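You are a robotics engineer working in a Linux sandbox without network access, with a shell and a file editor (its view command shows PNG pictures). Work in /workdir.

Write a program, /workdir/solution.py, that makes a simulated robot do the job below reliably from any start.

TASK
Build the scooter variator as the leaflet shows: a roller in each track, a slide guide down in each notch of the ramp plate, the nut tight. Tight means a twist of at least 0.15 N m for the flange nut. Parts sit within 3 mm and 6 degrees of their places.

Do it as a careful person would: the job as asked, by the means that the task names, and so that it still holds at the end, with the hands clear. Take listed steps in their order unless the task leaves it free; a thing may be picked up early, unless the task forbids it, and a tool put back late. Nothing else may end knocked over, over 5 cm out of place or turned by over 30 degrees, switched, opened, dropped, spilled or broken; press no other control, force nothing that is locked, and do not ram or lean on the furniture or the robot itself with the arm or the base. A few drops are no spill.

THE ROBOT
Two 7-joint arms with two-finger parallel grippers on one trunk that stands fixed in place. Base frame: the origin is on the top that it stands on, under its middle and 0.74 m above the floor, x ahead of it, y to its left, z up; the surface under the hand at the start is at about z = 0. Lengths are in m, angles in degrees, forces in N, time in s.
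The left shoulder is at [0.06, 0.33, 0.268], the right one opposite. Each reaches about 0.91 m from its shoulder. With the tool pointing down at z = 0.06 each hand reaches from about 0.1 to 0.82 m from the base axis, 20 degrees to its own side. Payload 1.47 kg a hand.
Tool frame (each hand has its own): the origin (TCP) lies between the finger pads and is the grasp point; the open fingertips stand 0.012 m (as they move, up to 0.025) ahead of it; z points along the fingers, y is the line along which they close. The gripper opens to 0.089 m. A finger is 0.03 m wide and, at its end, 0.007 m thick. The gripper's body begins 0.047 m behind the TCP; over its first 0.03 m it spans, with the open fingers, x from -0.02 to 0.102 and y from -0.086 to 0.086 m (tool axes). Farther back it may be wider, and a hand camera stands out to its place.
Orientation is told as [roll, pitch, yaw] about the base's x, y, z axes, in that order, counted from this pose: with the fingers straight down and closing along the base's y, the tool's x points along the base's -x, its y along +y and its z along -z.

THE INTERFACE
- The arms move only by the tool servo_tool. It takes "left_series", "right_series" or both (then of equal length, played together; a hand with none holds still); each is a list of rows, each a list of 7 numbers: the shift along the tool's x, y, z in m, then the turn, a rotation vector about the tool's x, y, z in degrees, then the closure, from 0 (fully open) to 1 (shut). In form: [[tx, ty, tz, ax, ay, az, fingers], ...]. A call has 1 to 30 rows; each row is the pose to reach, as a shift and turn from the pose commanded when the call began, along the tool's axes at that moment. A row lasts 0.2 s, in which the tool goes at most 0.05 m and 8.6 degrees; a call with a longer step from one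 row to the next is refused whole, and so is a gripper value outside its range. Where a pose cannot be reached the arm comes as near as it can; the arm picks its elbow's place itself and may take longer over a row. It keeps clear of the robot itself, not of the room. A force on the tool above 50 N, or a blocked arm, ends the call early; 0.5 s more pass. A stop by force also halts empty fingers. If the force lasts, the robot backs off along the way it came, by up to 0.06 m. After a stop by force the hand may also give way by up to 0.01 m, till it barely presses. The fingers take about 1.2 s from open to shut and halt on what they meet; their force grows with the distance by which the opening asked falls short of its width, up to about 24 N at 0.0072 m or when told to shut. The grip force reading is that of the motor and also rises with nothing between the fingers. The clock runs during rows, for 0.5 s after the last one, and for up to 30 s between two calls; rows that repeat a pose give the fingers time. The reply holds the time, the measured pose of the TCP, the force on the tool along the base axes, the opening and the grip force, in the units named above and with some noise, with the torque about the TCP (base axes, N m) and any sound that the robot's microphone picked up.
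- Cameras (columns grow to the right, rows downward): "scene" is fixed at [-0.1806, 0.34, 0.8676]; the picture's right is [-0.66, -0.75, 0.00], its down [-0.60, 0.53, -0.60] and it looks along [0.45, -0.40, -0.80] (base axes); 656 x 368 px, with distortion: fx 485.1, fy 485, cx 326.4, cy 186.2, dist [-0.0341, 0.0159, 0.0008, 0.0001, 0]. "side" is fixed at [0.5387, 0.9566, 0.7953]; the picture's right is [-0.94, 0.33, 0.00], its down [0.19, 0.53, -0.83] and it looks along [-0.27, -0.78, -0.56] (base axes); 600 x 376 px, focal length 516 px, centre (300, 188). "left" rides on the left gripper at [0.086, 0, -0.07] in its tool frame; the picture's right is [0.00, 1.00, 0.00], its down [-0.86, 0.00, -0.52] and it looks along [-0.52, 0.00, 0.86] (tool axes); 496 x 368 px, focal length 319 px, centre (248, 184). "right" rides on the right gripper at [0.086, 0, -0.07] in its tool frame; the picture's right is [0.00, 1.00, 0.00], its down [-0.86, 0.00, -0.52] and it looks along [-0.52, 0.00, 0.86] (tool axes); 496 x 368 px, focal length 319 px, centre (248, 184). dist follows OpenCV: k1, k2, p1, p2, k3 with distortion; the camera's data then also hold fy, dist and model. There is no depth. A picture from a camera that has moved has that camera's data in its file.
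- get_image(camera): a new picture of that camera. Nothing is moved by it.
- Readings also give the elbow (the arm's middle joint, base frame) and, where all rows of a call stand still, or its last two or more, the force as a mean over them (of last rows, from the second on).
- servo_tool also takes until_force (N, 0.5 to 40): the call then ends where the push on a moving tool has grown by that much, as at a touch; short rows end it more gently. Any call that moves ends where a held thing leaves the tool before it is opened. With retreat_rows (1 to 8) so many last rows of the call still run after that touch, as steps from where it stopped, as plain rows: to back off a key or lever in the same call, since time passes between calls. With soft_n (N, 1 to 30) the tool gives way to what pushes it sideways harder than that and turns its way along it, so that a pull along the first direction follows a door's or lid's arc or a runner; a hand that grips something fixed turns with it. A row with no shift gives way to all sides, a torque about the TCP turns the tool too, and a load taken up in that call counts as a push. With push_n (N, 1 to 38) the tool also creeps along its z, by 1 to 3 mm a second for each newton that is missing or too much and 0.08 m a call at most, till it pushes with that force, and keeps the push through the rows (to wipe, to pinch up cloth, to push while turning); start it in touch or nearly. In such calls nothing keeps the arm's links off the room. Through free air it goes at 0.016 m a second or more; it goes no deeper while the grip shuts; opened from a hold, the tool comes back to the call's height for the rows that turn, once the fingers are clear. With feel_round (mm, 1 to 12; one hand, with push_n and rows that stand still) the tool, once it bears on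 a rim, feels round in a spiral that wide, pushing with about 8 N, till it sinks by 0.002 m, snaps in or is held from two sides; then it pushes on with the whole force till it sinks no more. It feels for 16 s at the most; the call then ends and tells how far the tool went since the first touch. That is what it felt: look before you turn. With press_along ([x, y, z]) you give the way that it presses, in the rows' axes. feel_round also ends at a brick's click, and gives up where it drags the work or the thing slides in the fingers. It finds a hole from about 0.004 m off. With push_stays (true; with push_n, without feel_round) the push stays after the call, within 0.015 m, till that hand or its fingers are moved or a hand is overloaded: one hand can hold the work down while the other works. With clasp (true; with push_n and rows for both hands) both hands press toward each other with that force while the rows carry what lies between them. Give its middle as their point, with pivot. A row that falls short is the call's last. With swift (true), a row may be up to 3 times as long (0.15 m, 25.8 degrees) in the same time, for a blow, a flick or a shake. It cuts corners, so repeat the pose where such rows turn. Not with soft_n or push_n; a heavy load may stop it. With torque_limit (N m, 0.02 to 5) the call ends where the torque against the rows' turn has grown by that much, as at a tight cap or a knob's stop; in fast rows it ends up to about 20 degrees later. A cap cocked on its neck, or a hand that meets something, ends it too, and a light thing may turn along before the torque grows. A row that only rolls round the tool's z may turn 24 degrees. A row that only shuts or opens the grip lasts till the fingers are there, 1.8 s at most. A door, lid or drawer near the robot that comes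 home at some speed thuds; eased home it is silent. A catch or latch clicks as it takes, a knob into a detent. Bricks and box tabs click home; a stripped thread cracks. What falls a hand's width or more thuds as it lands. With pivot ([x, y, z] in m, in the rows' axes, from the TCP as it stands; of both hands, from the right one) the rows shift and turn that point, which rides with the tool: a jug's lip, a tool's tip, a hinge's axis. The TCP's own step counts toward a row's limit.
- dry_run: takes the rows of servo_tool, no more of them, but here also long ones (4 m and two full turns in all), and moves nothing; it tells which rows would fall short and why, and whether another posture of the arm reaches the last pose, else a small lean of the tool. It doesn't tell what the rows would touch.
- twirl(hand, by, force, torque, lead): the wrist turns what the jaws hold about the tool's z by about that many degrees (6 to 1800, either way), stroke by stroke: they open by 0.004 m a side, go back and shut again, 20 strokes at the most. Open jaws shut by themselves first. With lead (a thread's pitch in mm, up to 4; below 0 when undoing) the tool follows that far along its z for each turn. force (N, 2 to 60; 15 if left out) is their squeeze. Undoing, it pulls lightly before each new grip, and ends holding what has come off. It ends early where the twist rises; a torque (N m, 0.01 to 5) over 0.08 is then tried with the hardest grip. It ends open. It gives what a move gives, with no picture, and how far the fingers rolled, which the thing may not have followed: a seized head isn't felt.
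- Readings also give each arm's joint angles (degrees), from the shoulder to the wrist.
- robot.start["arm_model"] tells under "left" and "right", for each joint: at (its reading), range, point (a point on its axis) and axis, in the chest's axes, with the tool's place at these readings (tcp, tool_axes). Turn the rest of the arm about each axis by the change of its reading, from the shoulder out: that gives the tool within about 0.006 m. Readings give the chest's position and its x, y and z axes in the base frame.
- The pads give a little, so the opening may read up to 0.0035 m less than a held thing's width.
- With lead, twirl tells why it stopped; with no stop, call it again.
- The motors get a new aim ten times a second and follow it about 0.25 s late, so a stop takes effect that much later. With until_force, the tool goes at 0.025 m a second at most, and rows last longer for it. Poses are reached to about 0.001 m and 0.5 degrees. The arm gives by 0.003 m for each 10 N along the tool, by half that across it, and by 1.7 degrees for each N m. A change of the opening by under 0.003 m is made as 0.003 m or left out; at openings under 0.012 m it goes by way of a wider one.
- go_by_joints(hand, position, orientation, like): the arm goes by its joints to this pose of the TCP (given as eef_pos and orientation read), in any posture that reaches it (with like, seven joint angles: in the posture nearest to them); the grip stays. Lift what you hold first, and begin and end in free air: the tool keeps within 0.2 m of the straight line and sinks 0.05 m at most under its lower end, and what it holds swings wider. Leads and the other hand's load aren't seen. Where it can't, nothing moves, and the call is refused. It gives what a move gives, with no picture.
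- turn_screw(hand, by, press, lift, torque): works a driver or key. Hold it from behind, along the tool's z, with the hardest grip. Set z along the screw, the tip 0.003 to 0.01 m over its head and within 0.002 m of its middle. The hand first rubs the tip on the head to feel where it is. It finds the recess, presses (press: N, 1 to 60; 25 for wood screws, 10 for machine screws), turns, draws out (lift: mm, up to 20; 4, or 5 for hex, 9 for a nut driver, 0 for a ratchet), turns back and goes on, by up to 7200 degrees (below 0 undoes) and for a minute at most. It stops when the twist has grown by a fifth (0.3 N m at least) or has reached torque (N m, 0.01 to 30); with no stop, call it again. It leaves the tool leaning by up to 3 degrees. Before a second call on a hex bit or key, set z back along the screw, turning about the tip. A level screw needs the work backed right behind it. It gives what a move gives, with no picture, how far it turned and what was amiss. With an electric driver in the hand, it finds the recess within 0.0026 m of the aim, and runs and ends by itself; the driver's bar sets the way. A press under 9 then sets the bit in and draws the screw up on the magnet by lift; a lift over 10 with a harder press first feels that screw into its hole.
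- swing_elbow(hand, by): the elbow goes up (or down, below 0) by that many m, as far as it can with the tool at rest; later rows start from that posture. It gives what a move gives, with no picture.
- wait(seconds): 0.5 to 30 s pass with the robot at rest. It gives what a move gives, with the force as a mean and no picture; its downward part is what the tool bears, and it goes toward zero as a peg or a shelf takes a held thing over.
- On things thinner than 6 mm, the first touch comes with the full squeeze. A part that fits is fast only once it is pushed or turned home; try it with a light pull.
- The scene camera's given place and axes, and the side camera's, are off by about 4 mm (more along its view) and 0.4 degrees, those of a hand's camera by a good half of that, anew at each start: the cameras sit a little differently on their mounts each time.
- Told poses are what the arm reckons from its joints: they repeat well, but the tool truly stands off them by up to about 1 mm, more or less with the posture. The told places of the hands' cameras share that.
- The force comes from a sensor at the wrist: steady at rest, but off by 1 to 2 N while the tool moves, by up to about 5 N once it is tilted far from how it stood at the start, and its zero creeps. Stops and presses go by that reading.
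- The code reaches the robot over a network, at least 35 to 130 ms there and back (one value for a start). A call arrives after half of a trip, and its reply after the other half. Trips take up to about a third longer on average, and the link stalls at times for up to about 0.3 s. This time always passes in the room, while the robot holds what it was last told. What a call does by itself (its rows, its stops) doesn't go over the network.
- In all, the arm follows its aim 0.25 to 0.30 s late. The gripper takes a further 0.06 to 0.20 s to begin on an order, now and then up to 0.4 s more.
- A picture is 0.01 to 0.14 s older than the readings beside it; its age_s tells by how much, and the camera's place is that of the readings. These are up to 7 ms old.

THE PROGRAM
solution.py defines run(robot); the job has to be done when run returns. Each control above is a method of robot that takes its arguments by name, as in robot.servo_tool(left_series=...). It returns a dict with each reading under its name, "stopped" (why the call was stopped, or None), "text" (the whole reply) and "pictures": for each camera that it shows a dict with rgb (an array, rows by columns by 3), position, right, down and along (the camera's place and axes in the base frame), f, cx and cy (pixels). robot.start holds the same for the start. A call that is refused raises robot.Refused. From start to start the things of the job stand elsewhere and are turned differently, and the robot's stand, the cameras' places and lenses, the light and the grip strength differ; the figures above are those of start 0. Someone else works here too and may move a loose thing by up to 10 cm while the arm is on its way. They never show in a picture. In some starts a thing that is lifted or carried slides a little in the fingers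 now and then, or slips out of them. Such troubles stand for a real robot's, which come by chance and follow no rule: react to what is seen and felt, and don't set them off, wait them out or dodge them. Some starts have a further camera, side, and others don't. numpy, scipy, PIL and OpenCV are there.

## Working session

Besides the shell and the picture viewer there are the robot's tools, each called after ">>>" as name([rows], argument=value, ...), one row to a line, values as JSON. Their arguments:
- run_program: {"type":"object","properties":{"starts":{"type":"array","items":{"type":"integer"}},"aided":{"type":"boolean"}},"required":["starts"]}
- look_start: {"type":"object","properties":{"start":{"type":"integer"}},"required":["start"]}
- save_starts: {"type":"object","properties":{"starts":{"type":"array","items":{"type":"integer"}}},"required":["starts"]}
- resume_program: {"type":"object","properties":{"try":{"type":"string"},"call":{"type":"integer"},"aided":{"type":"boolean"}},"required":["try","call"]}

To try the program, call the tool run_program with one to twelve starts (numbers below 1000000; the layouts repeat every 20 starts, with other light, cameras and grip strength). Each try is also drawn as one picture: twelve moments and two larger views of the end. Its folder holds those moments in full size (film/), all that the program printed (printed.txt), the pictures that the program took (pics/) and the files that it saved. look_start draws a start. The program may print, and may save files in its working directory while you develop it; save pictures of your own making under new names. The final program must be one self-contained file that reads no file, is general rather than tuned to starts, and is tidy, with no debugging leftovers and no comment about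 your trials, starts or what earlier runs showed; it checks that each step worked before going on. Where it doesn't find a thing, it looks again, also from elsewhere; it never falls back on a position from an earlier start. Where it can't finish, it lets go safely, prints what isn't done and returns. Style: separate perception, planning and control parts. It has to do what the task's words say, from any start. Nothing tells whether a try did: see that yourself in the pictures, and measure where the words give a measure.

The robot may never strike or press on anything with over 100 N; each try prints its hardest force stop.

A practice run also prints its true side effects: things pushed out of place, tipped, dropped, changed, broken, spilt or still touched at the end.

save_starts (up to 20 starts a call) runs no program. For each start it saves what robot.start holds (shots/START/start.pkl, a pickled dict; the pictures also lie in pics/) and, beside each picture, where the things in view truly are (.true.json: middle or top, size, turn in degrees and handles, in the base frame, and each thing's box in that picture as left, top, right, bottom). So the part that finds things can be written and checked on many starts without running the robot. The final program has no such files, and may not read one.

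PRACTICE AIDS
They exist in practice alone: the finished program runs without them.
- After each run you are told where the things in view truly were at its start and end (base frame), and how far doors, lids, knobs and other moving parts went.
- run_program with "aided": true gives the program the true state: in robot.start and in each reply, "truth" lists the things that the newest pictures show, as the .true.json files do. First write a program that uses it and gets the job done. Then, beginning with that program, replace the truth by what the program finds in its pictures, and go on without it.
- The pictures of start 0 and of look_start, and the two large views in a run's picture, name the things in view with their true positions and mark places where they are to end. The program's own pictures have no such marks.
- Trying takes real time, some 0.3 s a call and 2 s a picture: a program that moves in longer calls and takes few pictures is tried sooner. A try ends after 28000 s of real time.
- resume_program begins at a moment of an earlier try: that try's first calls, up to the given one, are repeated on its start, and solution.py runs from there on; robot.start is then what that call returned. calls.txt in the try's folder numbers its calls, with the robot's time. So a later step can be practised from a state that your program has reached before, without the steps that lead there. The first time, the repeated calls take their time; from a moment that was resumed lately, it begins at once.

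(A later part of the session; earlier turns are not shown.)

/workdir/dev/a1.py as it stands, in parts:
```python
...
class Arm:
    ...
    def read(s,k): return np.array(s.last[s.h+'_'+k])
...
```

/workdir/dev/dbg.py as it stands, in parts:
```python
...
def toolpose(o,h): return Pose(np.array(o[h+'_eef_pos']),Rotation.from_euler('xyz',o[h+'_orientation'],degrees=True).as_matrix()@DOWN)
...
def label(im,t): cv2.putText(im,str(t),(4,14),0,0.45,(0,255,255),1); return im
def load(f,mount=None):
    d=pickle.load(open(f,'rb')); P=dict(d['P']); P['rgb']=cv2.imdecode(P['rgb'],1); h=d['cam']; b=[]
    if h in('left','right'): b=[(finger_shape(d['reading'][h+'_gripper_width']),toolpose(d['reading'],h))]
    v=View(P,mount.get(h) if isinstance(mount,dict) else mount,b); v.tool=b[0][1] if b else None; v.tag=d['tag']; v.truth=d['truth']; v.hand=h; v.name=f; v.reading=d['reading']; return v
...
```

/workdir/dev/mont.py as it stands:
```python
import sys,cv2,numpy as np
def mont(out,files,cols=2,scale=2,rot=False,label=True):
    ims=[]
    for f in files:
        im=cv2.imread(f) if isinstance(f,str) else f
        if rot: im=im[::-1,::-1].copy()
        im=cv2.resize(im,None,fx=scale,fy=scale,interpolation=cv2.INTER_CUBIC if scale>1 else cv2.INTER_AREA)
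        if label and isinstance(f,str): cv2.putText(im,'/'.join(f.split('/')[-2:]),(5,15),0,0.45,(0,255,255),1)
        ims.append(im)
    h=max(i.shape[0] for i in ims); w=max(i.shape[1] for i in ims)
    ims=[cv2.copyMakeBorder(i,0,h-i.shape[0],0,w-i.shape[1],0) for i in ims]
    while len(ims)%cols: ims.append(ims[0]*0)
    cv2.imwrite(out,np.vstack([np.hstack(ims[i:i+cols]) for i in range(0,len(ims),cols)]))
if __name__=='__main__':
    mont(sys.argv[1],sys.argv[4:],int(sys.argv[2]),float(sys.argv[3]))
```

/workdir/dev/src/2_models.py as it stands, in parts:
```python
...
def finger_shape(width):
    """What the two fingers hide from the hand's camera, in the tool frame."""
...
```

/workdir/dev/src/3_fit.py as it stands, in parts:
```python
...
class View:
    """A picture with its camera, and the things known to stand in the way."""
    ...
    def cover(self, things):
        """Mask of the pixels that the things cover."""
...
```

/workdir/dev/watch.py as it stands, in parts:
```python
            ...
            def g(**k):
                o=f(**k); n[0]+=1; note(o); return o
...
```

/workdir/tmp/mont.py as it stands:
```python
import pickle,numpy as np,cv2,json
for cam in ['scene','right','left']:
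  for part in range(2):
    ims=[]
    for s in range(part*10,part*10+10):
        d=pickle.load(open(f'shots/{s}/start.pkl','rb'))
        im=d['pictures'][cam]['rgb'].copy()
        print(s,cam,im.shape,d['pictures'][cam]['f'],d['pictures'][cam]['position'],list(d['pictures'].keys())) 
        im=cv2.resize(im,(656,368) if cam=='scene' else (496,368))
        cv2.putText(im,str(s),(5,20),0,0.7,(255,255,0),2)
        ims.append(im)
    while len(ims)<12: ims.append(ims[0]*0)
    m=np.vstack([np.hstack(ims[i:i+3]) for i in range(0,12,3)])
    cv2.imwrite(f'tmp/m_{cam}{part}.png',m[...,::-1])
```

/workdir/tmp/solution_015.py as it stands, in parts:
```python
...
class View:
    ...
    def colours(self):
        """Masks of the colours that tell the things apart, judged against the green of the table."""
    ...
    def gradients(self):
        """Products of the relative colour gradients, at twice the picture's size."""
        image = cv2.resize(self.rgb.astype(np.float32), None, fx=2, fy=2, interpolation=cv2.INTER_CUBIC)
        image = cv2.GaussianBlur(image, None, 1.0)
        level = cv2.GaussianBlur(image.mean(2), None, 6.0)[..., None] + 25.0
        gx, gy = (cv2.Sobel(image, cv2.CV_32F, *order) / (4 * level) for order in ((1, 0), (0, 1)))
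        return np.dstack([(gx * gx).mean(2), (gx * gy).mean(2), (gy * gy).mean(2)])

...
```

View /workdir/tmp/a.png

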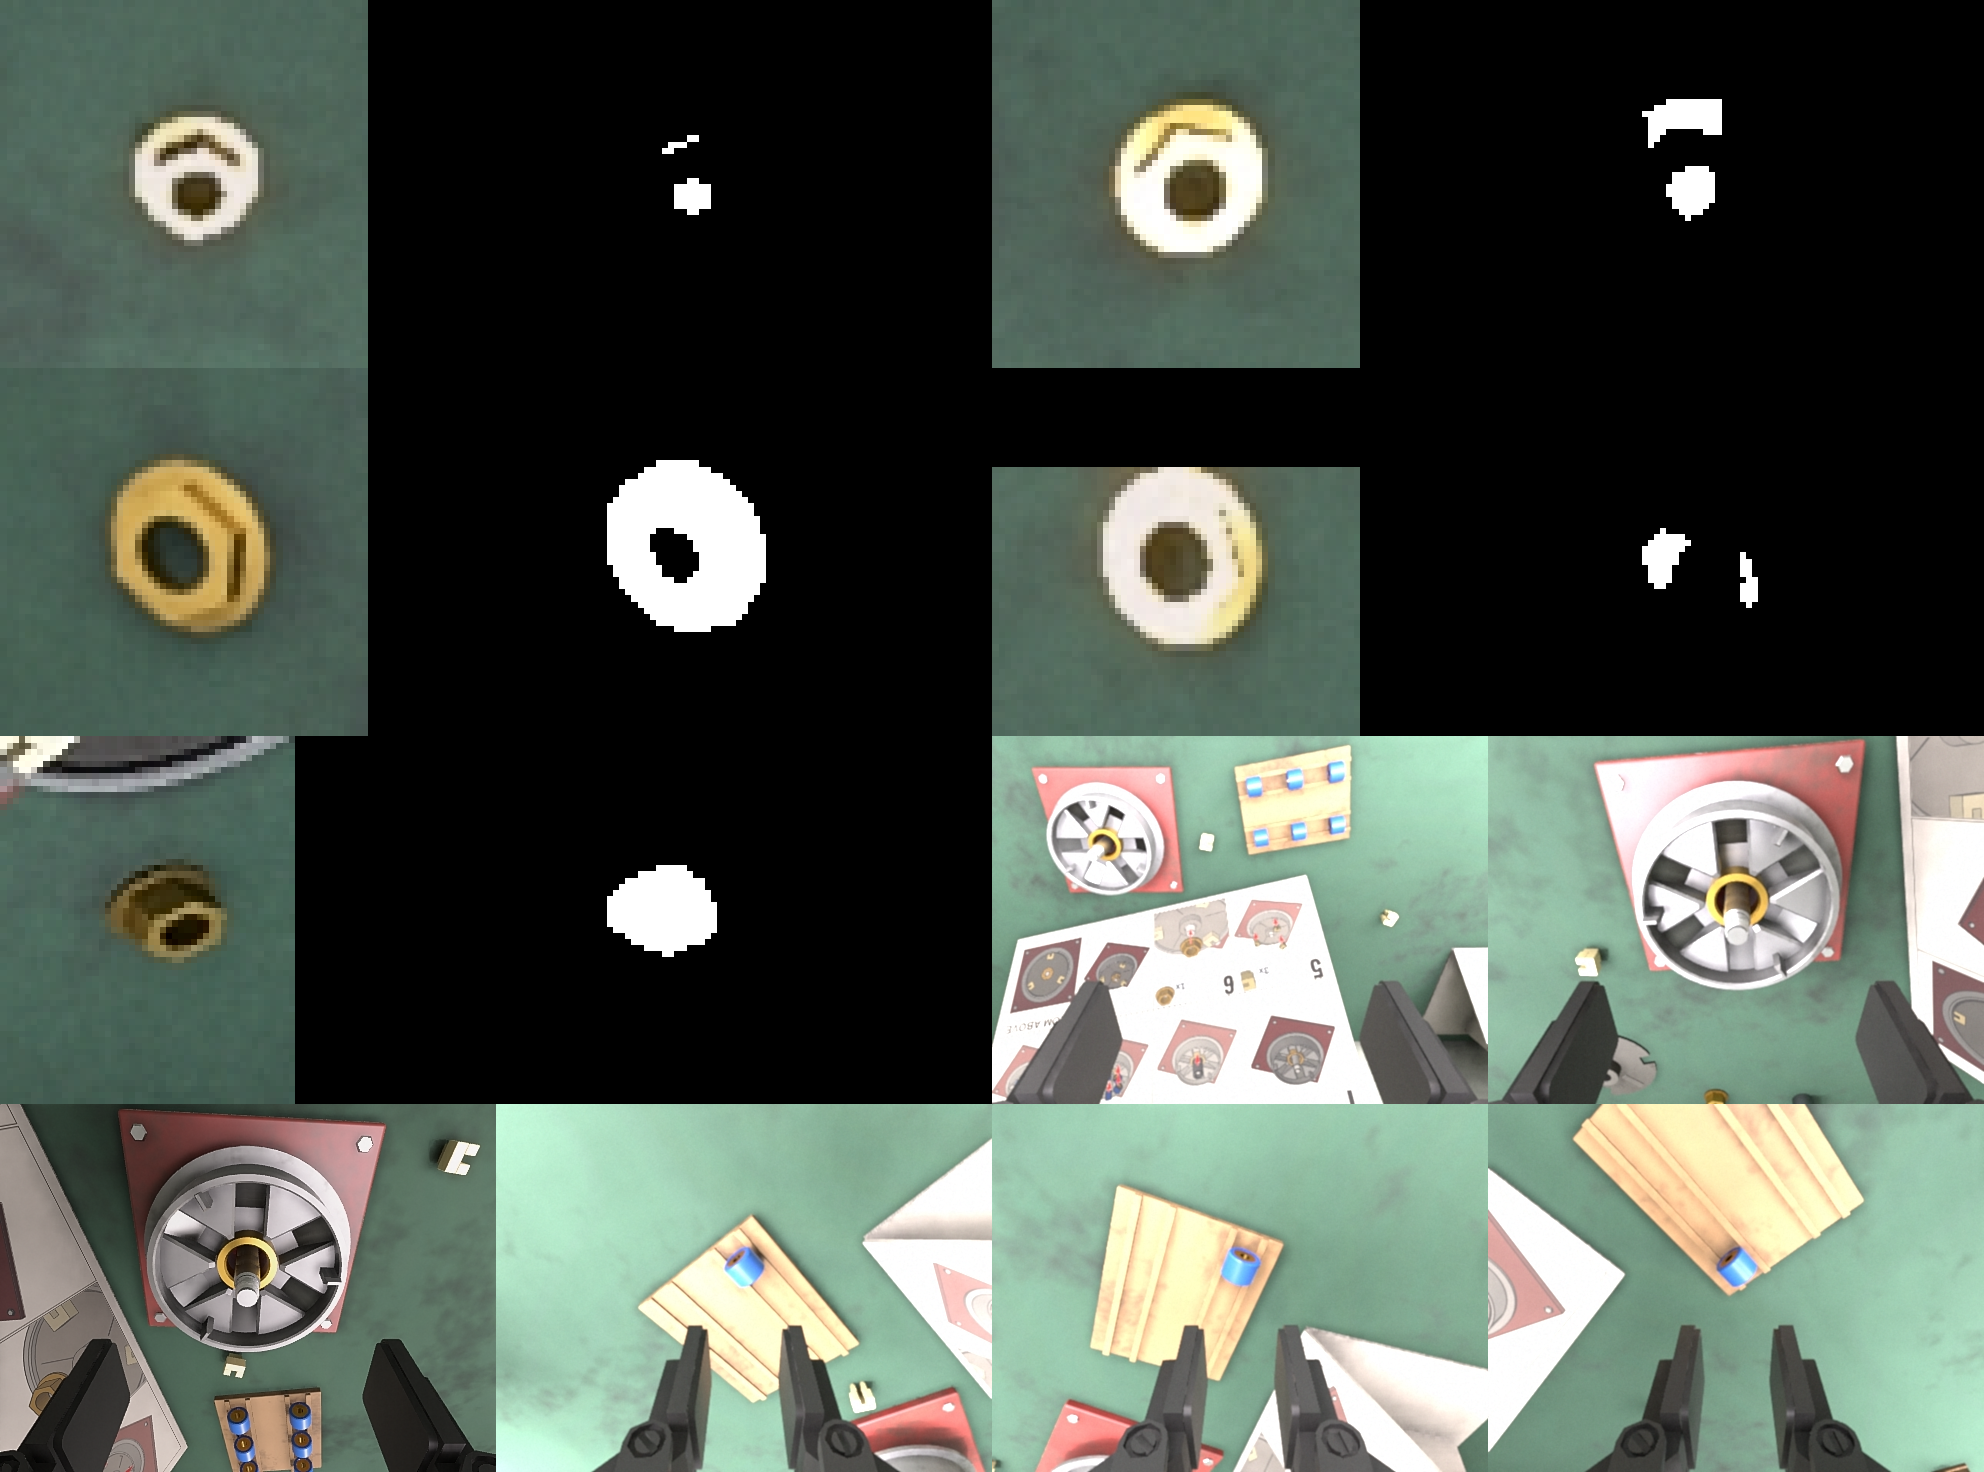

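>>> save_starts(starts=[212,210,300,301,302,303,304,305,306,307,308,309,310,311,312,313,314,315,316,317])

```text
shots/212: start.pkl, pics/000_scene.true.json, pics/000_right.true.json, pics/000_left.true.json, pics/000_side.true.json
shots/210: start.pkl, pics/000_scene.true.json, pics/000_right.true.json, pics/000_left.true.json, pics/000_side.true.json
shots/300: start.pkl, pics/000_scene.true.json, pics/000_right.true.json, pics/000_left.true.json, pics/000_side.true.json
shots/301: start.pkl, pics/000_scene.true.json, pics/000_right.true.json, pics/000_left.true.json, pics/000_side.true.json
shots/302: start.pkl, pics/000_scene.true.json, pics/000_right.true.json, pics/000_left.true.json, pics/000_side.true.json
shots/303: start.pkl, pics/000_scene.true.json, pics/000_right.true.json, pics/000_left.true.json, pics/000_side.true.json
shots/304: start.pkl, pics/000_scene.true.json, pics/000_right.true.json, pics/000_left.true.json, pics/000_side.true.json
shots/305: start.pkl, pics/000_scene.true.json, pics/000_right.true.json, pics/000_left.true.json, pics/000_side.true.json
shots/306: start.pkl, pics/000_scene.true.json, pics/000_right.true.json, pics/000_left.true.json, pics/000_side.true.json
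shots/307: start.pkl, pics/000_scene.true.json, pics/000_right.true.json, pics/000_left.true.json, pics/000_side.true.json
shots/308: start.pkl, pics/000_scene.true.json, pics/000_right.true.json, pics/000_left.true.json, pics/000_side.true.json
shots/309: start.pkl, pics/000_scene.true.json, pics/000_right.true.json, pics/000_left.true.json, pics/000_side.true.json
shots/310: start.pkl, pics/000_scene.true.json, pics/000_right.true.json, pics/000_left.true.json, pics/000_side.true.json
shots/311: start.pkl, pics/000_scene.true.json, pics/000_right.true.json, pics/000_left.true.json, pics/000_side.true.json
shots/312: start.pkl, pics/000_scene.true.json, pics/000_right.true.json, pics/000_left.true.json, pics/000_side.true.json
shots/313: start.pkl, pics/000_scene.true.json, pics/000_right.true.json, pics/000_left.true.json, pics/000_side.true.json
shots/314: start.pkl, pics/000_scene.true.json, pics/000_right.true.json, pics/000_left.true.json, pics/000_side.true.json
shots/315: start.pkl, pics/000_scene.true.json, pics/000_right.true.json, pics/000_left.true.json, pics/000_side.true.json
shots/316: start.pkl, pics/000_scene.true.json, pics/000_right.true.json, pics/000_left.true.json, pics/000_side.true.json
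shots/317: start.pkl, pics/000_scene.true.json, pics/000_right.true.json, pics/000_left.true.json, pics/000_side.true.json
```

>>> save_starts(starts=[318,319,320,321,322,323,324,325,326,327,328,329,330,331,332,333,334,335,336,337])

```text
shots/318: start.pkl, pics/000_scene.true.json, pics/000_right.true.json, pics/000_left.true.json, pics/000_side.true.json
shots/319: start.pkl, pics/000_scene.true.json, pics/000_right.true.json, pics/000_left.true.json, pics/000_side.true.json
shots/320: start.pkl, pics/000_scene.true.json, pics/000_right.true.json, pics/000_left.true.json, pics/000_side.true.json
shots/321: start.pkl, pics/000_scene.true.json, pics/000_right.true.json, pics/000_left.true.json, pics/000_side.true.json
shots/322: start.pkl, pics/000_scene.true.json, pics/000_right.true.json, pics/000_left.true.json, pics/000_side.true.json
shots/323: start.pkl, pics/000_scene.true.json, pics/000_right.true.json, pics/000_left.true.json, pics/000_side.true.json
shots/324: start.pkl, pics/000_scene.true.json, pics/000_right.true.json, pics/000_left.true.json, pics/000_side.true.json
shots/325: start.pkl, pics/000_scene.true.json, pics/000_right.true.json, pics/000_left.true.json, pics/000_side.true.json
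shots/326: start.pkl, pics/000_scene.true.json, pics/000_right.true.json, pics/000_left.true.json, pics/000_side.true.json
shots/327: start.pkl, pics/000_scene.true.json, pics/000_right.true.json, pics/000_left.true.json, pics/000_side.true.json
shots/328: start.pkl, pics/000_scene.true.json, pics/000_right.true.json, pics/000_left.true.json, pics/000_side.true.json
shots/329: start.pkl, pics/000_scene.true.json, pics/000_right.true.json, pics/000_left.true.json, pics/000_side.true.json
shots/330: start.pkl, pics/000_scene.true.json, pics/000_right.true.json, pics/000_left.true.json, pics/000_side.true.json
shots/331: start.pkl, pics/000_scene.true.json, pics/000_right.true.json, pics/000_left.true.json, pics/000_side.true.json
shots/332: start.pkl, pics/000_scene.true.json, pics/000_right.true.json, pics/000_left.true.json, pics/000_side.true.json
shots/333: start.pkl, pics/000_scene.true.json, pics/000_right.true.json, pics/000_left.true.json, pics/000_side.true.json
shots/334: start.pkl, pics/000_scene.true.json, pics/000_right.true.json, pics/000_left.true.json, pics/000_side.true.json
shots/335: start.pkl, pics/000_scene.true.json, pics/000_right.true.json, pics/000_left.true.json, pics/000_side.true.json
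shots/336: start.pkl, pics/000_scene.true.json, pics/000_right.true.json, pics/000_left.true.json, pics/000_side.true.json
shots/337: start.pkl, pics/000_scene.true.json, pics/000_right.true.json, pics/000_left.true.json, pics/000_side.true.json
```

>>> save_starts(starts=[338,339,340,341,342,343,344,345,346,347,348,349,350,351,352,353,354,355,356,357])

```text
shots/338: start.pkl, pics/000_scene.true.json, pics/000_right.true.json, pics/000_left.true.json, pics/000_side.true.json
shots/339: start.pkl, pics/000_scene.true.json, pics/000_right.true.json, pics/000_left.true.json, pics/000_side.true.json
shots/340: start.pkl, pics/000_scene.true.json, pics/000_right.true.json, pics/000_left.true.json, pics/000_side.true.json
shots/341: start.pkl, pics/000_scene.true.json, pics/000_right.true.json, pics/000_left.true.json, pics/000_side.true.json
shots/342: start.pkl, pics/000_scene.true.json, pics/000_right.true.json, pics/000_left.true.json, pics/000_side.true.json
shots/343: start.pkl, pics/000_scene.true.json, pics/000_right.true.json, pics/000_left.true.json, pics/000_side.true.json
shots/344: start.pkl, pics/000_scene.true.json, pics/000_right.true.json, pics/000_left.true.json, pics/000_side.true.json
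shots/345: start.pkl, pics/000_scene.true.json, pics/000_right.true.json, pics/000_left.true.json, pics/000_side.true.json
shots/346: start.pkl, pics/000_scene.true.json, pics/000_right.true.json, pics/000_left.true.json, pics/000_side.true.json
shots/347: start.pkl, pics/000_scene.true.json, pics/000_right.true.json, pics/000_left.true.json, pics/000_side.true.json
shots/348: start.pkl, pics/000_scene.true.json, pics/000_right.true.json, pics/000_left.true.json, pics/000_side.true.json
shots/349: start.pkl, pics/000_scene.true.json, pics/000_right.true.json, pics/000_left.true.json, pics/000_side.true.json
shots/350: start.pkl, pics/000_scene.true.json, pics/000_right.true.json, pics/000_left.true.json, pics/000_side.true.json
shots/351: start.pkl, pics/000_scene.true.json, pics/000_right.true.json, pics/000_left.true.json, pics/000_side.true.json
shots/352: start.pkl, pics/000_scene.true.json, pics/000_right.true.json, pics/000_left.true.json, pics/000_side.true.json
shots/353: start.pkl, pics/000_scene.true.json, pics/000_right.true.json, pics/000_left.true.json, pics/000_side.true.json
shots/354: start.pkl, pics/000_scene.true.json, pics/000_right.true.json, pics/000_left.true.json, pics/000_side.true.json
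shots/355: start.pkl, pics/000_scene.true.json, pics/000_right.true.json, pics/000_left.true.json, pics/000_side.true.json
shots/356: start.pkl, pics/000_scene.true.json, pics/000_right.true.json, pics/000_left.true.json, pics/000_side.true.json
shots/357: start.pkl, pics/000_scene.true.json, pics/000_right.true.json, pics/000_left.true.json, pics/000_side.true.json
```

>>> save_starts(starts=[358,359,360,361,362,363,364,365,366,367,368,369,370,371,372,373,374,375,376,377])

```text
shots/358: start.pkl, pics/000_scene.true.json, pics/000_right.true.json, pics/000_left.true.json, pics/000_side.true.json
shots/359: start.pkl, pics/000_scene.true.json, pics/000_right.true.json, pics/000_left.true.json, pics/000_side.true.json
shots/360: start.pkl, pics/000_scene.true.json, pics/000_right.true.json, pics/000_left.true.json, pics/000_side.true.json
shots/361: start.pkl, pics/000_scene.true.json, pics/000_right.true.json, pics/000_left.true.json, pics/000_side.true.json
shots/362: start.pkl, pics/000_scene.true.json, pics/000_right.true.json, pics/000_left.true.json, pics/000_side.true.json
shots/363: start.pkl, pics/000_scene.true.json, pics/000_right.true.json, pics/000_left.true.json, pics/000_side.true.json
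shots/364: start.pkl, pics/000_scene.true.json, pics/000_right.true.json, pics/000_left.true.json, pics/000_side.true.json
shots/365: start.pkl, pics/000_scene.true.json, pics/000_right.true.json, pics/000_left.true.json, pics/000_side.true.json
shots/366: start.pkl, pics/000_scene.true.json, pics/000_right.true.json, pics/000_left.true.json, pics/000_side.true.json
shots/367: start.pkl, pics/000_scene.true.json, pics/000_right.true.json, pics/000_left.true.json, pics/000_side.true.json
shots/368: start.pkl, pics/000_scene.true.json, pics/000_right.true.json, pics/000_left.true.json, pics/000_side.true.json
shots/369: start.pkl, pics/000_scene.true.json, pics/000_right.true.json, pics/000_left.true.json, pics/000_side.true.json
shots/370: start.pkl, pics/000_scene.true.json, pics/000_right.true.json, pics/000_left.true.json, pics/000_side.true.json
shots/371: start.pkl, pics/000_scene.true.json, pics/000_right.true.json, pics/000_left.true.json, pics/000_side.true.json
shots/372: start.pkl, pics/000_scene.true.json, pics/000_right.true.json, pics/000_left.true.json, pics/000_side.true.json
shots/373: start.pkl, pics/000_scene.true.json, pics/000_right.true.json, pics/000_left.true.json, pics/000_side.true.json
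shots/374: start.pkl, pics/000_scene.true.json, pics/000_right.true.json, pics/000_left.true.json, pics/000_side.true.json
shots/375: start.pkl, pics/000_scene.true.json, pics/000_right.true.json, pics/000_left.true.json, pics/000_side.true.json
shots/376: start.pkl, pics/000_scene.true.json, pics/000_right.true.json, pics/000_left.true.json, pics/000_side.true.json
shots/377: start.pkl, pics/000_scene.true.json, pics/000_right.true.json, pics/000_left.true.json, pics/000_side.true.json
```

>>> save_starts(starts=[378,379,380,381,382,383,384,385,386,387,388,389,390,391,392,393,394,395,396,397])

```text
shots/378: start.pkl, pics/000_scene.true.json, pics/000_right.true.json, pics/000_left.true.json, pics/000_side.true.json
shots/379: start.pkl, pics/000_scene.true.json, pics/000_right.true.json, pics/000_left.true.json, pics/000_side.true.json
shots/380: start.pkl, pics/000_scene.true.json, pics/000_right.true.json, pics/000_left.true.json, pics/000_side.true.json
shots/381: start.pkl, pics/000_scene.true.json, pics/000_right.true.json, pics/000_left.true.json, pics/000_side.true.json
shots/382: start.pkl, pics/000_scene.true.json, pics/000_right.true.json, pics/000_left.true.json, pics/000_side.true.json
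shots/383: start.pkl, pics/000_scene.true.json, pics/000_right.true.json, pics/000_left.true.json, pics/000_side.true.json
shots/384: start.pkl, pics/000_scene.true.json, pics/000_right.true.json, pics/000_left.true.json, pics/000_side.true.json
shots/385: start.pkl, pics/000_scene.true.json, pics/000_right.true.json, pics/000_left.true.json, pics/000_side.true.json
shots/386: start.pkl, pics/000_scene.true.json, pics/000_right.true.json, pics/000_left.true.json, pics/000_side.true.json
shots/387: start.pkl, pics/000_scene.true.json, pics/000_right.true.json, pics/000_left.true.json, pics/000_side.true.json
shots/388: start.pkl, pics/000_scene.true.json, pics/000_right.true.json, pics/000_left.true.json, pics/000_side.true.json
shots/389: start.pkl, pics/000_scene.true.json, pics/000_right.true.json, pics/000_left.true.json, pics/000_side.true.json
shots/390: start.pkl, pics/000_scene.true.json, pics/000_right.true.json, pics/000_left.true.json, pics/000_side.true.json
shots/391: start.pkl, pics/000_scene.true.json, pics/000_right.true.json, pics/000_left.true.json, pics/000_side.true.json
shots/392: start.pkl, pics/000_scene.true.json, pics/000_right.true.json, pics/000_left.true.json, pics/000_side.true.json
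shots/393: start.pkl, pics/000_scene.true.json, pics/000_right.true.json, pics/000_left.true.json, pics/000_side.true.json
shots/394: start.pkl, pics/000_scene.true.json, pics/000_right.true.json, pics/000_left.true.json, pics/000_side.true.json
shots/395: start.pkl, pics/000_scene.true.json, pics/000_right.true.json, pics/000_left.true.json, pics/000_side.true.json
shots/396: start.pkl, pics/000_scene.true.json, pics/000_right.true.json, pics/000_left.true.json, pics/000_side.true.json
shots/397: start.pkl, pics/000_scene.true.json, pics/000_right.true.json, pics/000_left.true.json, pics/000_side.true.json
```

>>> save_starts(starts=[398,399,400,401,402,403,404,405,406,407,408,409,410,411,412,413,414,415,416,417])

```text
shots/398: start.pkl, pics/000_scene.true.json, pics/000_right.true.json, pics/000_left.true.json, pics/000_side.true.json
shots/399: start.pkl, pics/000_scene.true.json, pics/000_right.true.json, pics/000_left.true.json, pics/000_side.true.json
shots/400: start.pkl, pics/000_scene.true.json, pics/000_right.true.json, pics/000_left.true.json, pics/000_side.true.json
shots/401: start.pkl, pics/000_scene.true.json, pics/000_right.true.json, pics/000_left.true.json, pics/000_side.true.json
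shots/402: start.pkl, pics/000_scene.true.json, pics/000_right.true.json, pics/000_left.true.json, pics/000_side.true.json
shots/403: start.pkl, pics/000_scene.true.json, pics/000_right.true.json, pics/000_left.true.json, pics/000_side.true.json
shots/404: start.pkl, pics/000_scene.true.json, pics/000_right.true.json, pics/000_left.true.json, pics/000_side.true.json
shots/405: start.pkl, pics/000_scene.true.json, pics/000_right.true.json, pics/000_left.true.json, pics/000_side.true.json
shots/406: start.pkl, pics/000_scene.true.json, pics/000_right.true.json, pics/000_left.true.json, pics/000_side.true.json
shots/407: start.pkl, pics/000_scene.true.json, pics/000_right.true.json, pics/000_left.true.json, pics/000_side.true.json
shots/408: start.pkl, pics/000_scene.true.json, pics/000_right.true.json, pics/000_left.true.json, pics/000_side.true.json
shots/409: start.pkl, pics/000_scene.true.json, pics/000_right.true.json, pics/000_left.true.json, pics/000_side.true.json
shots/410: start.pkl, pics/000_scene.true.json, pics/000_right.true.json, pics/000_left.true.json, pics/000_side.true.json
shots/411: start.pkl, pics/000_scene.true.json, pics/000_right.true.json, pics/000_left.true.json, pics/000_side.true.json
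shots/412: start.pkl, pics/000_scene.true.json, pics/000_right.true.json, pics/000_left.true.json, pics/000_side.true.json
shots/413: start.pkl, pics/000_scene.true.json, pics/000_right.true.json, pics/000_left.true.json, pics/000_side.true.json
shots/414: start.pkl, pics/000_scene.true.json, pics/000_right.true.json, pics/000_left.true.json, pics/000_side.true.json
shots/415: start.pkl, pics/000_scene.true.json, pics/000_right.true.json, pics/000_left.true.json, pics/000_side.true.json
shots/416: start.pkl, pics/000_scene.true.json, pics/000_right.true.json, pics/000_left.true.json, pics/000_side.true.json
shots/417: start.pkl, pics/000_scene.true.json, pics/000_right.true.json, pics/000_left.true.json, pics/000_side.true.json
```

>>> save_starts(starts=[418,419,420,421,422,423,424,425,426,427,428,429,430,431,432,433,434,435,436,437])

```text
shots/418: start.pkl, pics/000_scene.true.json, pics/000_right.true.json, pics/000_left.true.json, pics/000_side.true.json
shots/419: start.pkl, pics/000_scene.true.json, pics/000_right.true.json, pics/000_left.true.json, pics/000_side.true.json
shots/420: start.pkl, pics/000_scene.true.json, pics/000_right.true.json, pics/000_left.true.json, pics/000_side.true.json
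shots/421: start.pkl, pics/000_scene.true.json, pics/000_right.true.json, pics/000_left.true.json, pics/000_side.true.json
shots/422: start.pkl, pics/000_scene.true.json, pics/000_right.true.json, pics/000_left.true.json, pics/000_side.true.json
shots/423: start.pkl, pics/000_scene.true.json, pics/000_right.true.json, pics/000_left.true.json, pics/000_side.true.json
shots/424: start.pkl, pics/000_scene.true.json, pics/000_right.true.json, pics/000_left.true.json, pics/000_side.true.json
shots/425: start.pkl, pics/000_scene.true.json, pics/000_right.true.json, pics/000_left.true.json, pics/000_side.true.json
shots/426: start.pkl, pics/000_scene.true.json, pics/000_right.true.json, pics/000_left.true.json, pics/000_side.true.json
shots/427: start.pkl, pics/000_scene.true.json, pics/000_right.true.json, pics/000_left.true.json, pics/000_side.true.json
shots/428: start.pkl, pics/000_scene.true.json, pics/000_right.true.json, pics/000_left.true.json, pics/000_side.true.json
shots/429: start.pkl, pics/000_scene.true.json, pics/000_right.true.json, pics/000_left.true.json, pics/000_side.true.json
shots/430: start.pkl, pics/000_scene.true.json, pics/000_right.true.json, pics/000_left.true.json, pics/000_side.true.json
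shots/431: start.pkl, pics/000_scene.true.json, pics/000_right.true.json, pics/000_left.true.json, pics/000_side.true.json
shots/432: start.pkl, pics/000_scene.true.json, pics/000_right.true.json, pics/000_left.true.json, pics/000_side.true.json
shots/433: start.pkl, pics/000_scene.true.json, pics/000_right.true.json, pics/000_left.true.json, pics/000_side.true.json
shots/434: start.pkl, pics/000_scene.true.json, pics/000_right.true.json, pics/000_left.true.json, pics/000_side.true.json
shots/435: start.pkl, pics/000_scene.true.json, pics/000_right.true.json, pics/000_left.true.json, pics/000_side.true.json
shots/436: start.pkl, pics/000_scene.true.json, pics/000_right.true.json, pics/000_left.true.json, pics/000_side.true.json
shots/437: start.pkl, pics/000_scene.true.json, pics/000_right.true.json, pics/000_left.true.json, pics/000_side.true.json
```

```bash
cd /workdir && cat > tmp/q6.py <<'E'
exec(open('/workdir/dev/dbg.py').read())
R=[]
for d in glob.glob('/workdir/shots/*/start.pkl'):
    n=int(d.split('/')[-2]); st=pickle.load(open(d,'rb'))
    for h in ('left','right'):
        v=View(st['pictures'][h]); t=v.colours['table']; g=np.sqrt(v.gradients[...,0]+v.gradients[...,2])
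        col=np.median(v.rgb[t],0); f=v.rgb.astype(np.float32).mean(2)
        def gm(s):
            b=cv2.GaussianBlur(f,None,s); return np.hypot(cv2.Sobel(b,-1,1,0),cv2.Sobel(b,-1,0,1))
        a,b=gm(0.5),gm(2.5); m=(b>np.percentile(b,98))&(b>=ndimage.maximum_filter(b,3)*0.97); sharp=np.median(ndimage.maximum_filter(a,3)[m]/b[m])
        fing=v.cover([(finger_shape(0.0888),toolpose(st,h))])
        R.append((n,h[0],col[1],np.log(col[0]/col[1]),np.log(col[2]/col[1]),sharp,np.median(g[::2,::2][t])*100,np.median(f[fing]),t.mean()))
pickle.dump(R,open('tmp/cams.pkl','wb'))
for k,name in enumerate(['bright','red','blue','sharp','noise','finger','table'],2):
    S=sorted(R,key=lambda r:r[k]); print(name,'median %.2f'%S[len(S)//2][k],'low',*[f'{r[0]}{r[1]}:{r[k]:.2f}' for r in S[:7]],'| high',*[f'{r[0]}{r[1]}:{r[k]:.2f}' for r in S[-7:]])
print(len(R),[np.round(r[2:],2) for r in R if r[0]==212])
E
python3 tmp/q6.py
```

```text
bright median 91.00 low 340r:33.00 304l:54.00 413r:62.00 389r:69.00 418r:70.00 372r:71.00 371l:71.00 | high 315l:117.00 10l:117.00 311r:120.00 405r:123.00 410l:125.00 375l:130.00 212l:188.00
red median -0.29 low 386r:-0.50 404r:-0.39 414r:-0.38 417r:-0.38 323r:-0.38 302l:-0.37 381l:-0.37 | high 435l:-0.20 320r:-0.19 6l:-0.19 390r:-0.16 309l:-0.15 354r:-0.13 340r:0.78
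blue median -0.17 low 340r:-0.61 354r:-0.29 17r:-0.29 341r:-0.27 338l:-0.27 430l:-0.27 338r:-0.26 | high 330r:-0.10 405l:-0.09 404r:-0.09 431l:-0.09 330l:-0.08 404l:-0.08 386r:-0.07
sharp median 3.14 low 335l:2.29 381l:2.31 425l:2.37 359l:2.37 380l:2.38 327r:2.40 334r:2.41 | high 366r:3.79 38l:3.80 388l:3.81 397r:3.82 433r:3.82 384r:3.83 345r:3.89
noise median 0.99 low 387r:0.52 366l:0.56 378l:0.59 325l:0.61 356r:0.61 363r:0.62 320l:0.62 | high 356l:1.89 317r:1.90 304r:1.94 419l:1.96 435l:1.98 304l:2.06 340r:2.18
finger median 43.67 low 413r:22.67 432l:26.67 304l:27.67 401l:28.33 434r:29.00 401r:29.33 371l:29.67 | high 303l:59.00 321l:60.00 375l:61.00 379r:62.33 10l:62.33 405r:68.67 212l:101.33
table median 0.44 low 340r:0.09 413r:0.13 375r:0.21 19r:0.21 426r:0.24 359r:0.26 379r:0.27 | high 378l:0.54 407l:0.55 327l:0.55 427l:0.55 398l:0.55 394l:0.58 334l:0.58
322 [array([188.  ,  -0.24,  -0.14,   2.95,   0.66, 101.33,   0.34]), array([83.  , -0.26, -0.18,  3.59,  0.71, 53.33,  0.41])]
```

```bash
cd /workdir && cat > tmp/q7.py <<'E'
exec(open('/workdir/dev/dbg.py').read())
ims=[]
for s in sys.argv[1:]:
    h={'l':'left','r':'right'}[s[-1]]; st=pickle.load(open(f'shots/{s[:-1]}/start.pkl','rb')); v=View(st['pictures'][h])
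    m=np.zeros_like(v.rgb)
    for k,c in (('table',(0,110,0)),('grey',(128,128,128)),('cream',(200,255,255)),('red',(0,0,255)),('wood',(40,100,160)),('brass',(0,220,255)),('blue',(255,0,0))): m[v.colours[k]]=c
    ims+=[label(np.ascontiguousarray(v.rgb[...,::-1]),s),m]
mont('tmp/a.png',ims,4,0.8)
E
python3 tmp/q7.py 340r 386r 413r 304l 354r 212l 335l 309l
```

```text
(no output)
```

View /workdir/tmp/a.png

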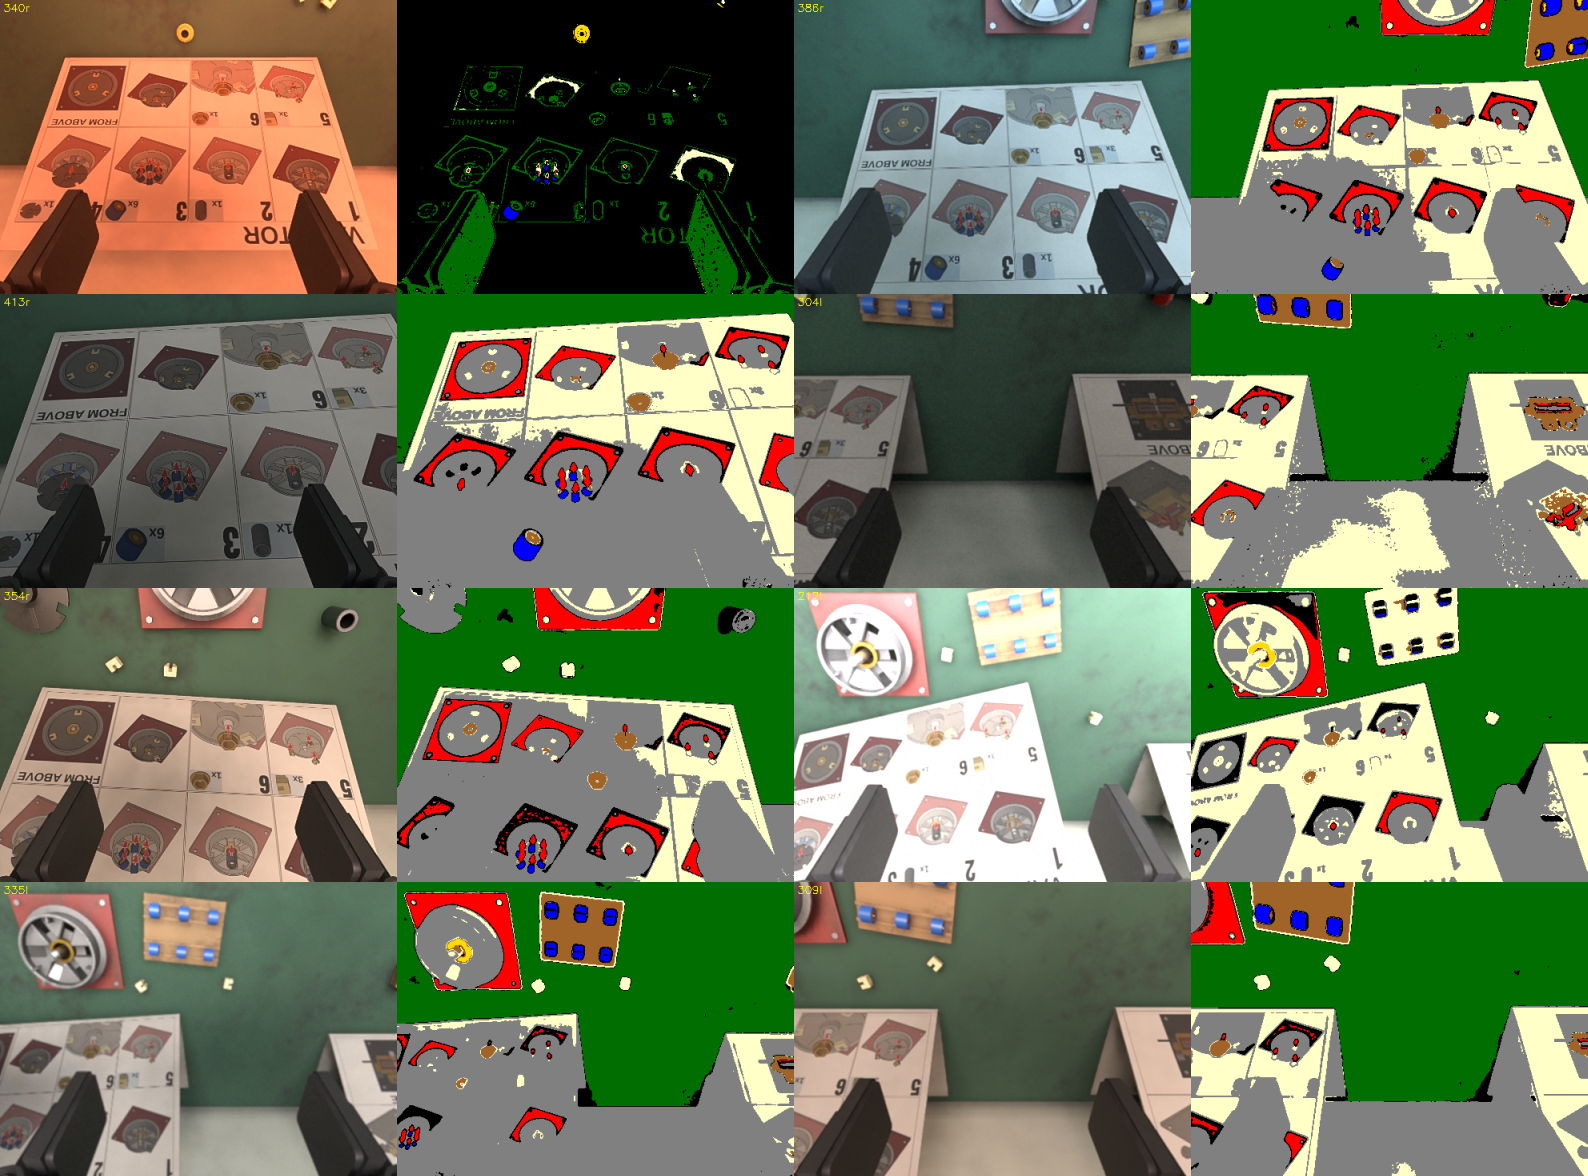

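```bash
cd /workdir && cat > tmp/q8.py <<'E'
exec(open('/workdir/dev/dbg.py').read())
def lin(x): x=x/255.; return np.where(x<0.04045,x/12.92,((x+0.055)/1.055)**2.4)
for s in ('340r','386r','354r','309l','0r'):
    h={'l':'left','r':'right'}[s[-1]]; st=pickle.load(open(f'shots/{s[:-1]}/start.pkl','rb')); v=View(st['pictures'][h])
    a=cv2.GaussianBlur(v.rgb.astype(np.float32),None,1.0); fing=ndimage.binary_erosion(v.cover([(finger_shape(0.0888),toolpose(st,h))]),iterations=6)
    print(s)
    def show(n,px):
        c=np.median(px,0); l=lin(c); print('  ',n,c.round(),np.log((c[[0,2]]+4)/(c[1]+4)).round(2),(np.log(l[[0,2]]/l[1])/2.2).round(2))
    show('finger',a[fing]); show('table',a[5:25,10:120].reshape(-1,3)) if s!='309l' else show('table',a[30:90,300:450].reshape(-1,3))
    rest=a[150:][~fing[150:]]
    for lo in (60,90,110,130,150,170):
        px=rest[(rest[:,1]>lo)&(rest[:,1]<lo+20)]
        if len(px)>300: show(f'g{lo}',px)
E
python3 tmp/q8.py
```

```text
340r
   finger [74. 34. 19.] [ 0.71 -0.5 ] [ 0.65 -0.4 ]
   table [112.  77.  45.] [ 0.36 -0.51] [ 0.35 -0.48]
   g60 [137.  74.  44.] [ 0.6  -0.49] [ 0.59 -0.46]
   g90 [195. 102.  68.] [ 0.63 -0.4 ] [ 0.64 -0.39]
   g110 [229. 121.  79.] [ 0.62 -0.41] [ 0.64 -0.41]
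   g130 [254. 138.  93.] [ 0.6  -0.39] [ 0.62 -0.39]
   g150 [255. 158. 108.] [ 0.47 -0.37] [ 0.49 -0.38]
   g170 [255. 171. 118.] [ 0.39 -0.36] [ 0.41 -0.37]
386r
   finger [39. 47. 49.] [-0.17  0.04] [-0.15  0.04]
   table [57. 95. 88.] [-0.48 -0.08] [-0.47 -0.08]
   g60 [46. 73. 69.] [-0.43 -0.05] [-0.4  -0.05]
   g90 [ 87.  98. 100.] [-0.11  0.02] [-0.11  0.02]
   g110 [107. 120. 124.] [-0.11  0.03] [-0.11  0.03]
   g130 [124. 143. 146.] [-0.13  0.02] [-0.13  0.03]
   g150 [140. 162. 167.] [-0.14  0.03] [-0.15  0.03]
   g170 [156. 178. 186.] [-0.13  0.04] [-0.14  0.04]
354r
   finger [49. 41. 34.] [ 0.17 -0.16] [ 0.15 -0.14]
   table [92. 97. 77.] [-0.05 -0.23] [-0.05 -0.22]
   g60 [91. 75. 62.] [ 0.18 -0.17] [ 0.18 -0.17]
   g90 [88. 96. 73.] [-0.09 -0.26] [-0.09 -0.25]
   g110 [148. 120. 103.] [ 0.2  -0.15] [ 0.2  -0.15]
   g130 [167. 142. 123.] [ 0.16 -0.14] [ 0.16 -0.15]
   g150 [188. 160. 139.] [ 0.16 -0.14] [ 0.16 -0.14]
   g170 [211. 179. 156.] [ 0.16 -0.14] [ 0.16 -0.14]
309l
   finger [49. 42. 37.] [ 0.12 -0.14] [ 0.11 -0.12]
   table [83. 97. 76.] [-0.15 -0.23] [-0.15 -0.23]
   g60 [66. 76. 60.] [-0.14 -0.23] [-0.13 -0.22]
   g90 [123. 100.  88.] [ 0.2  -0.12] [ 0.2  -0.12]
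   g110 [140. 121. 106.] [ 0.15 -0.13] [ 0.15 -0.13]
   g130 [158. 141. 123.] [ 0.11 -0.13] [ 0.12 -0.14]
   g150 [179. 161. 142.] [ 0.1  -0.13] [ 0.11 -0.13]
   g170 [211. 182. 163.] [ 0.14 -0.11] [ 0.15 -0.11]
0r
   finger [39. 37. 35.] [ 0.05 -0.06] [ 0.05 -0.05]
   table [56. 77. 66.] [-0.3  -0.16] [-0.28 -0.15]
   g60 [54. 67. 60.] [-0.21 -0.11] [-0.19 -0.1 ]
   g90 [109. 101.  95.] [ 0.08 -0.05] [ 0.08 -0.05]
   g110 [126. 122. 114.] [ 0.03 -0.07] [ 0.04 -0.07]
   g130 [147. 140. 133.] [ 0.05 -0.05] [ 0.05 -0.05]
   g150 [167. 160. 154.] [ 0.04 -0.04] [ 0.05 -0.04]
   g170 [180. 171. 165.] [ 0.04 -0.04] [ 0.05 -0.04]
```

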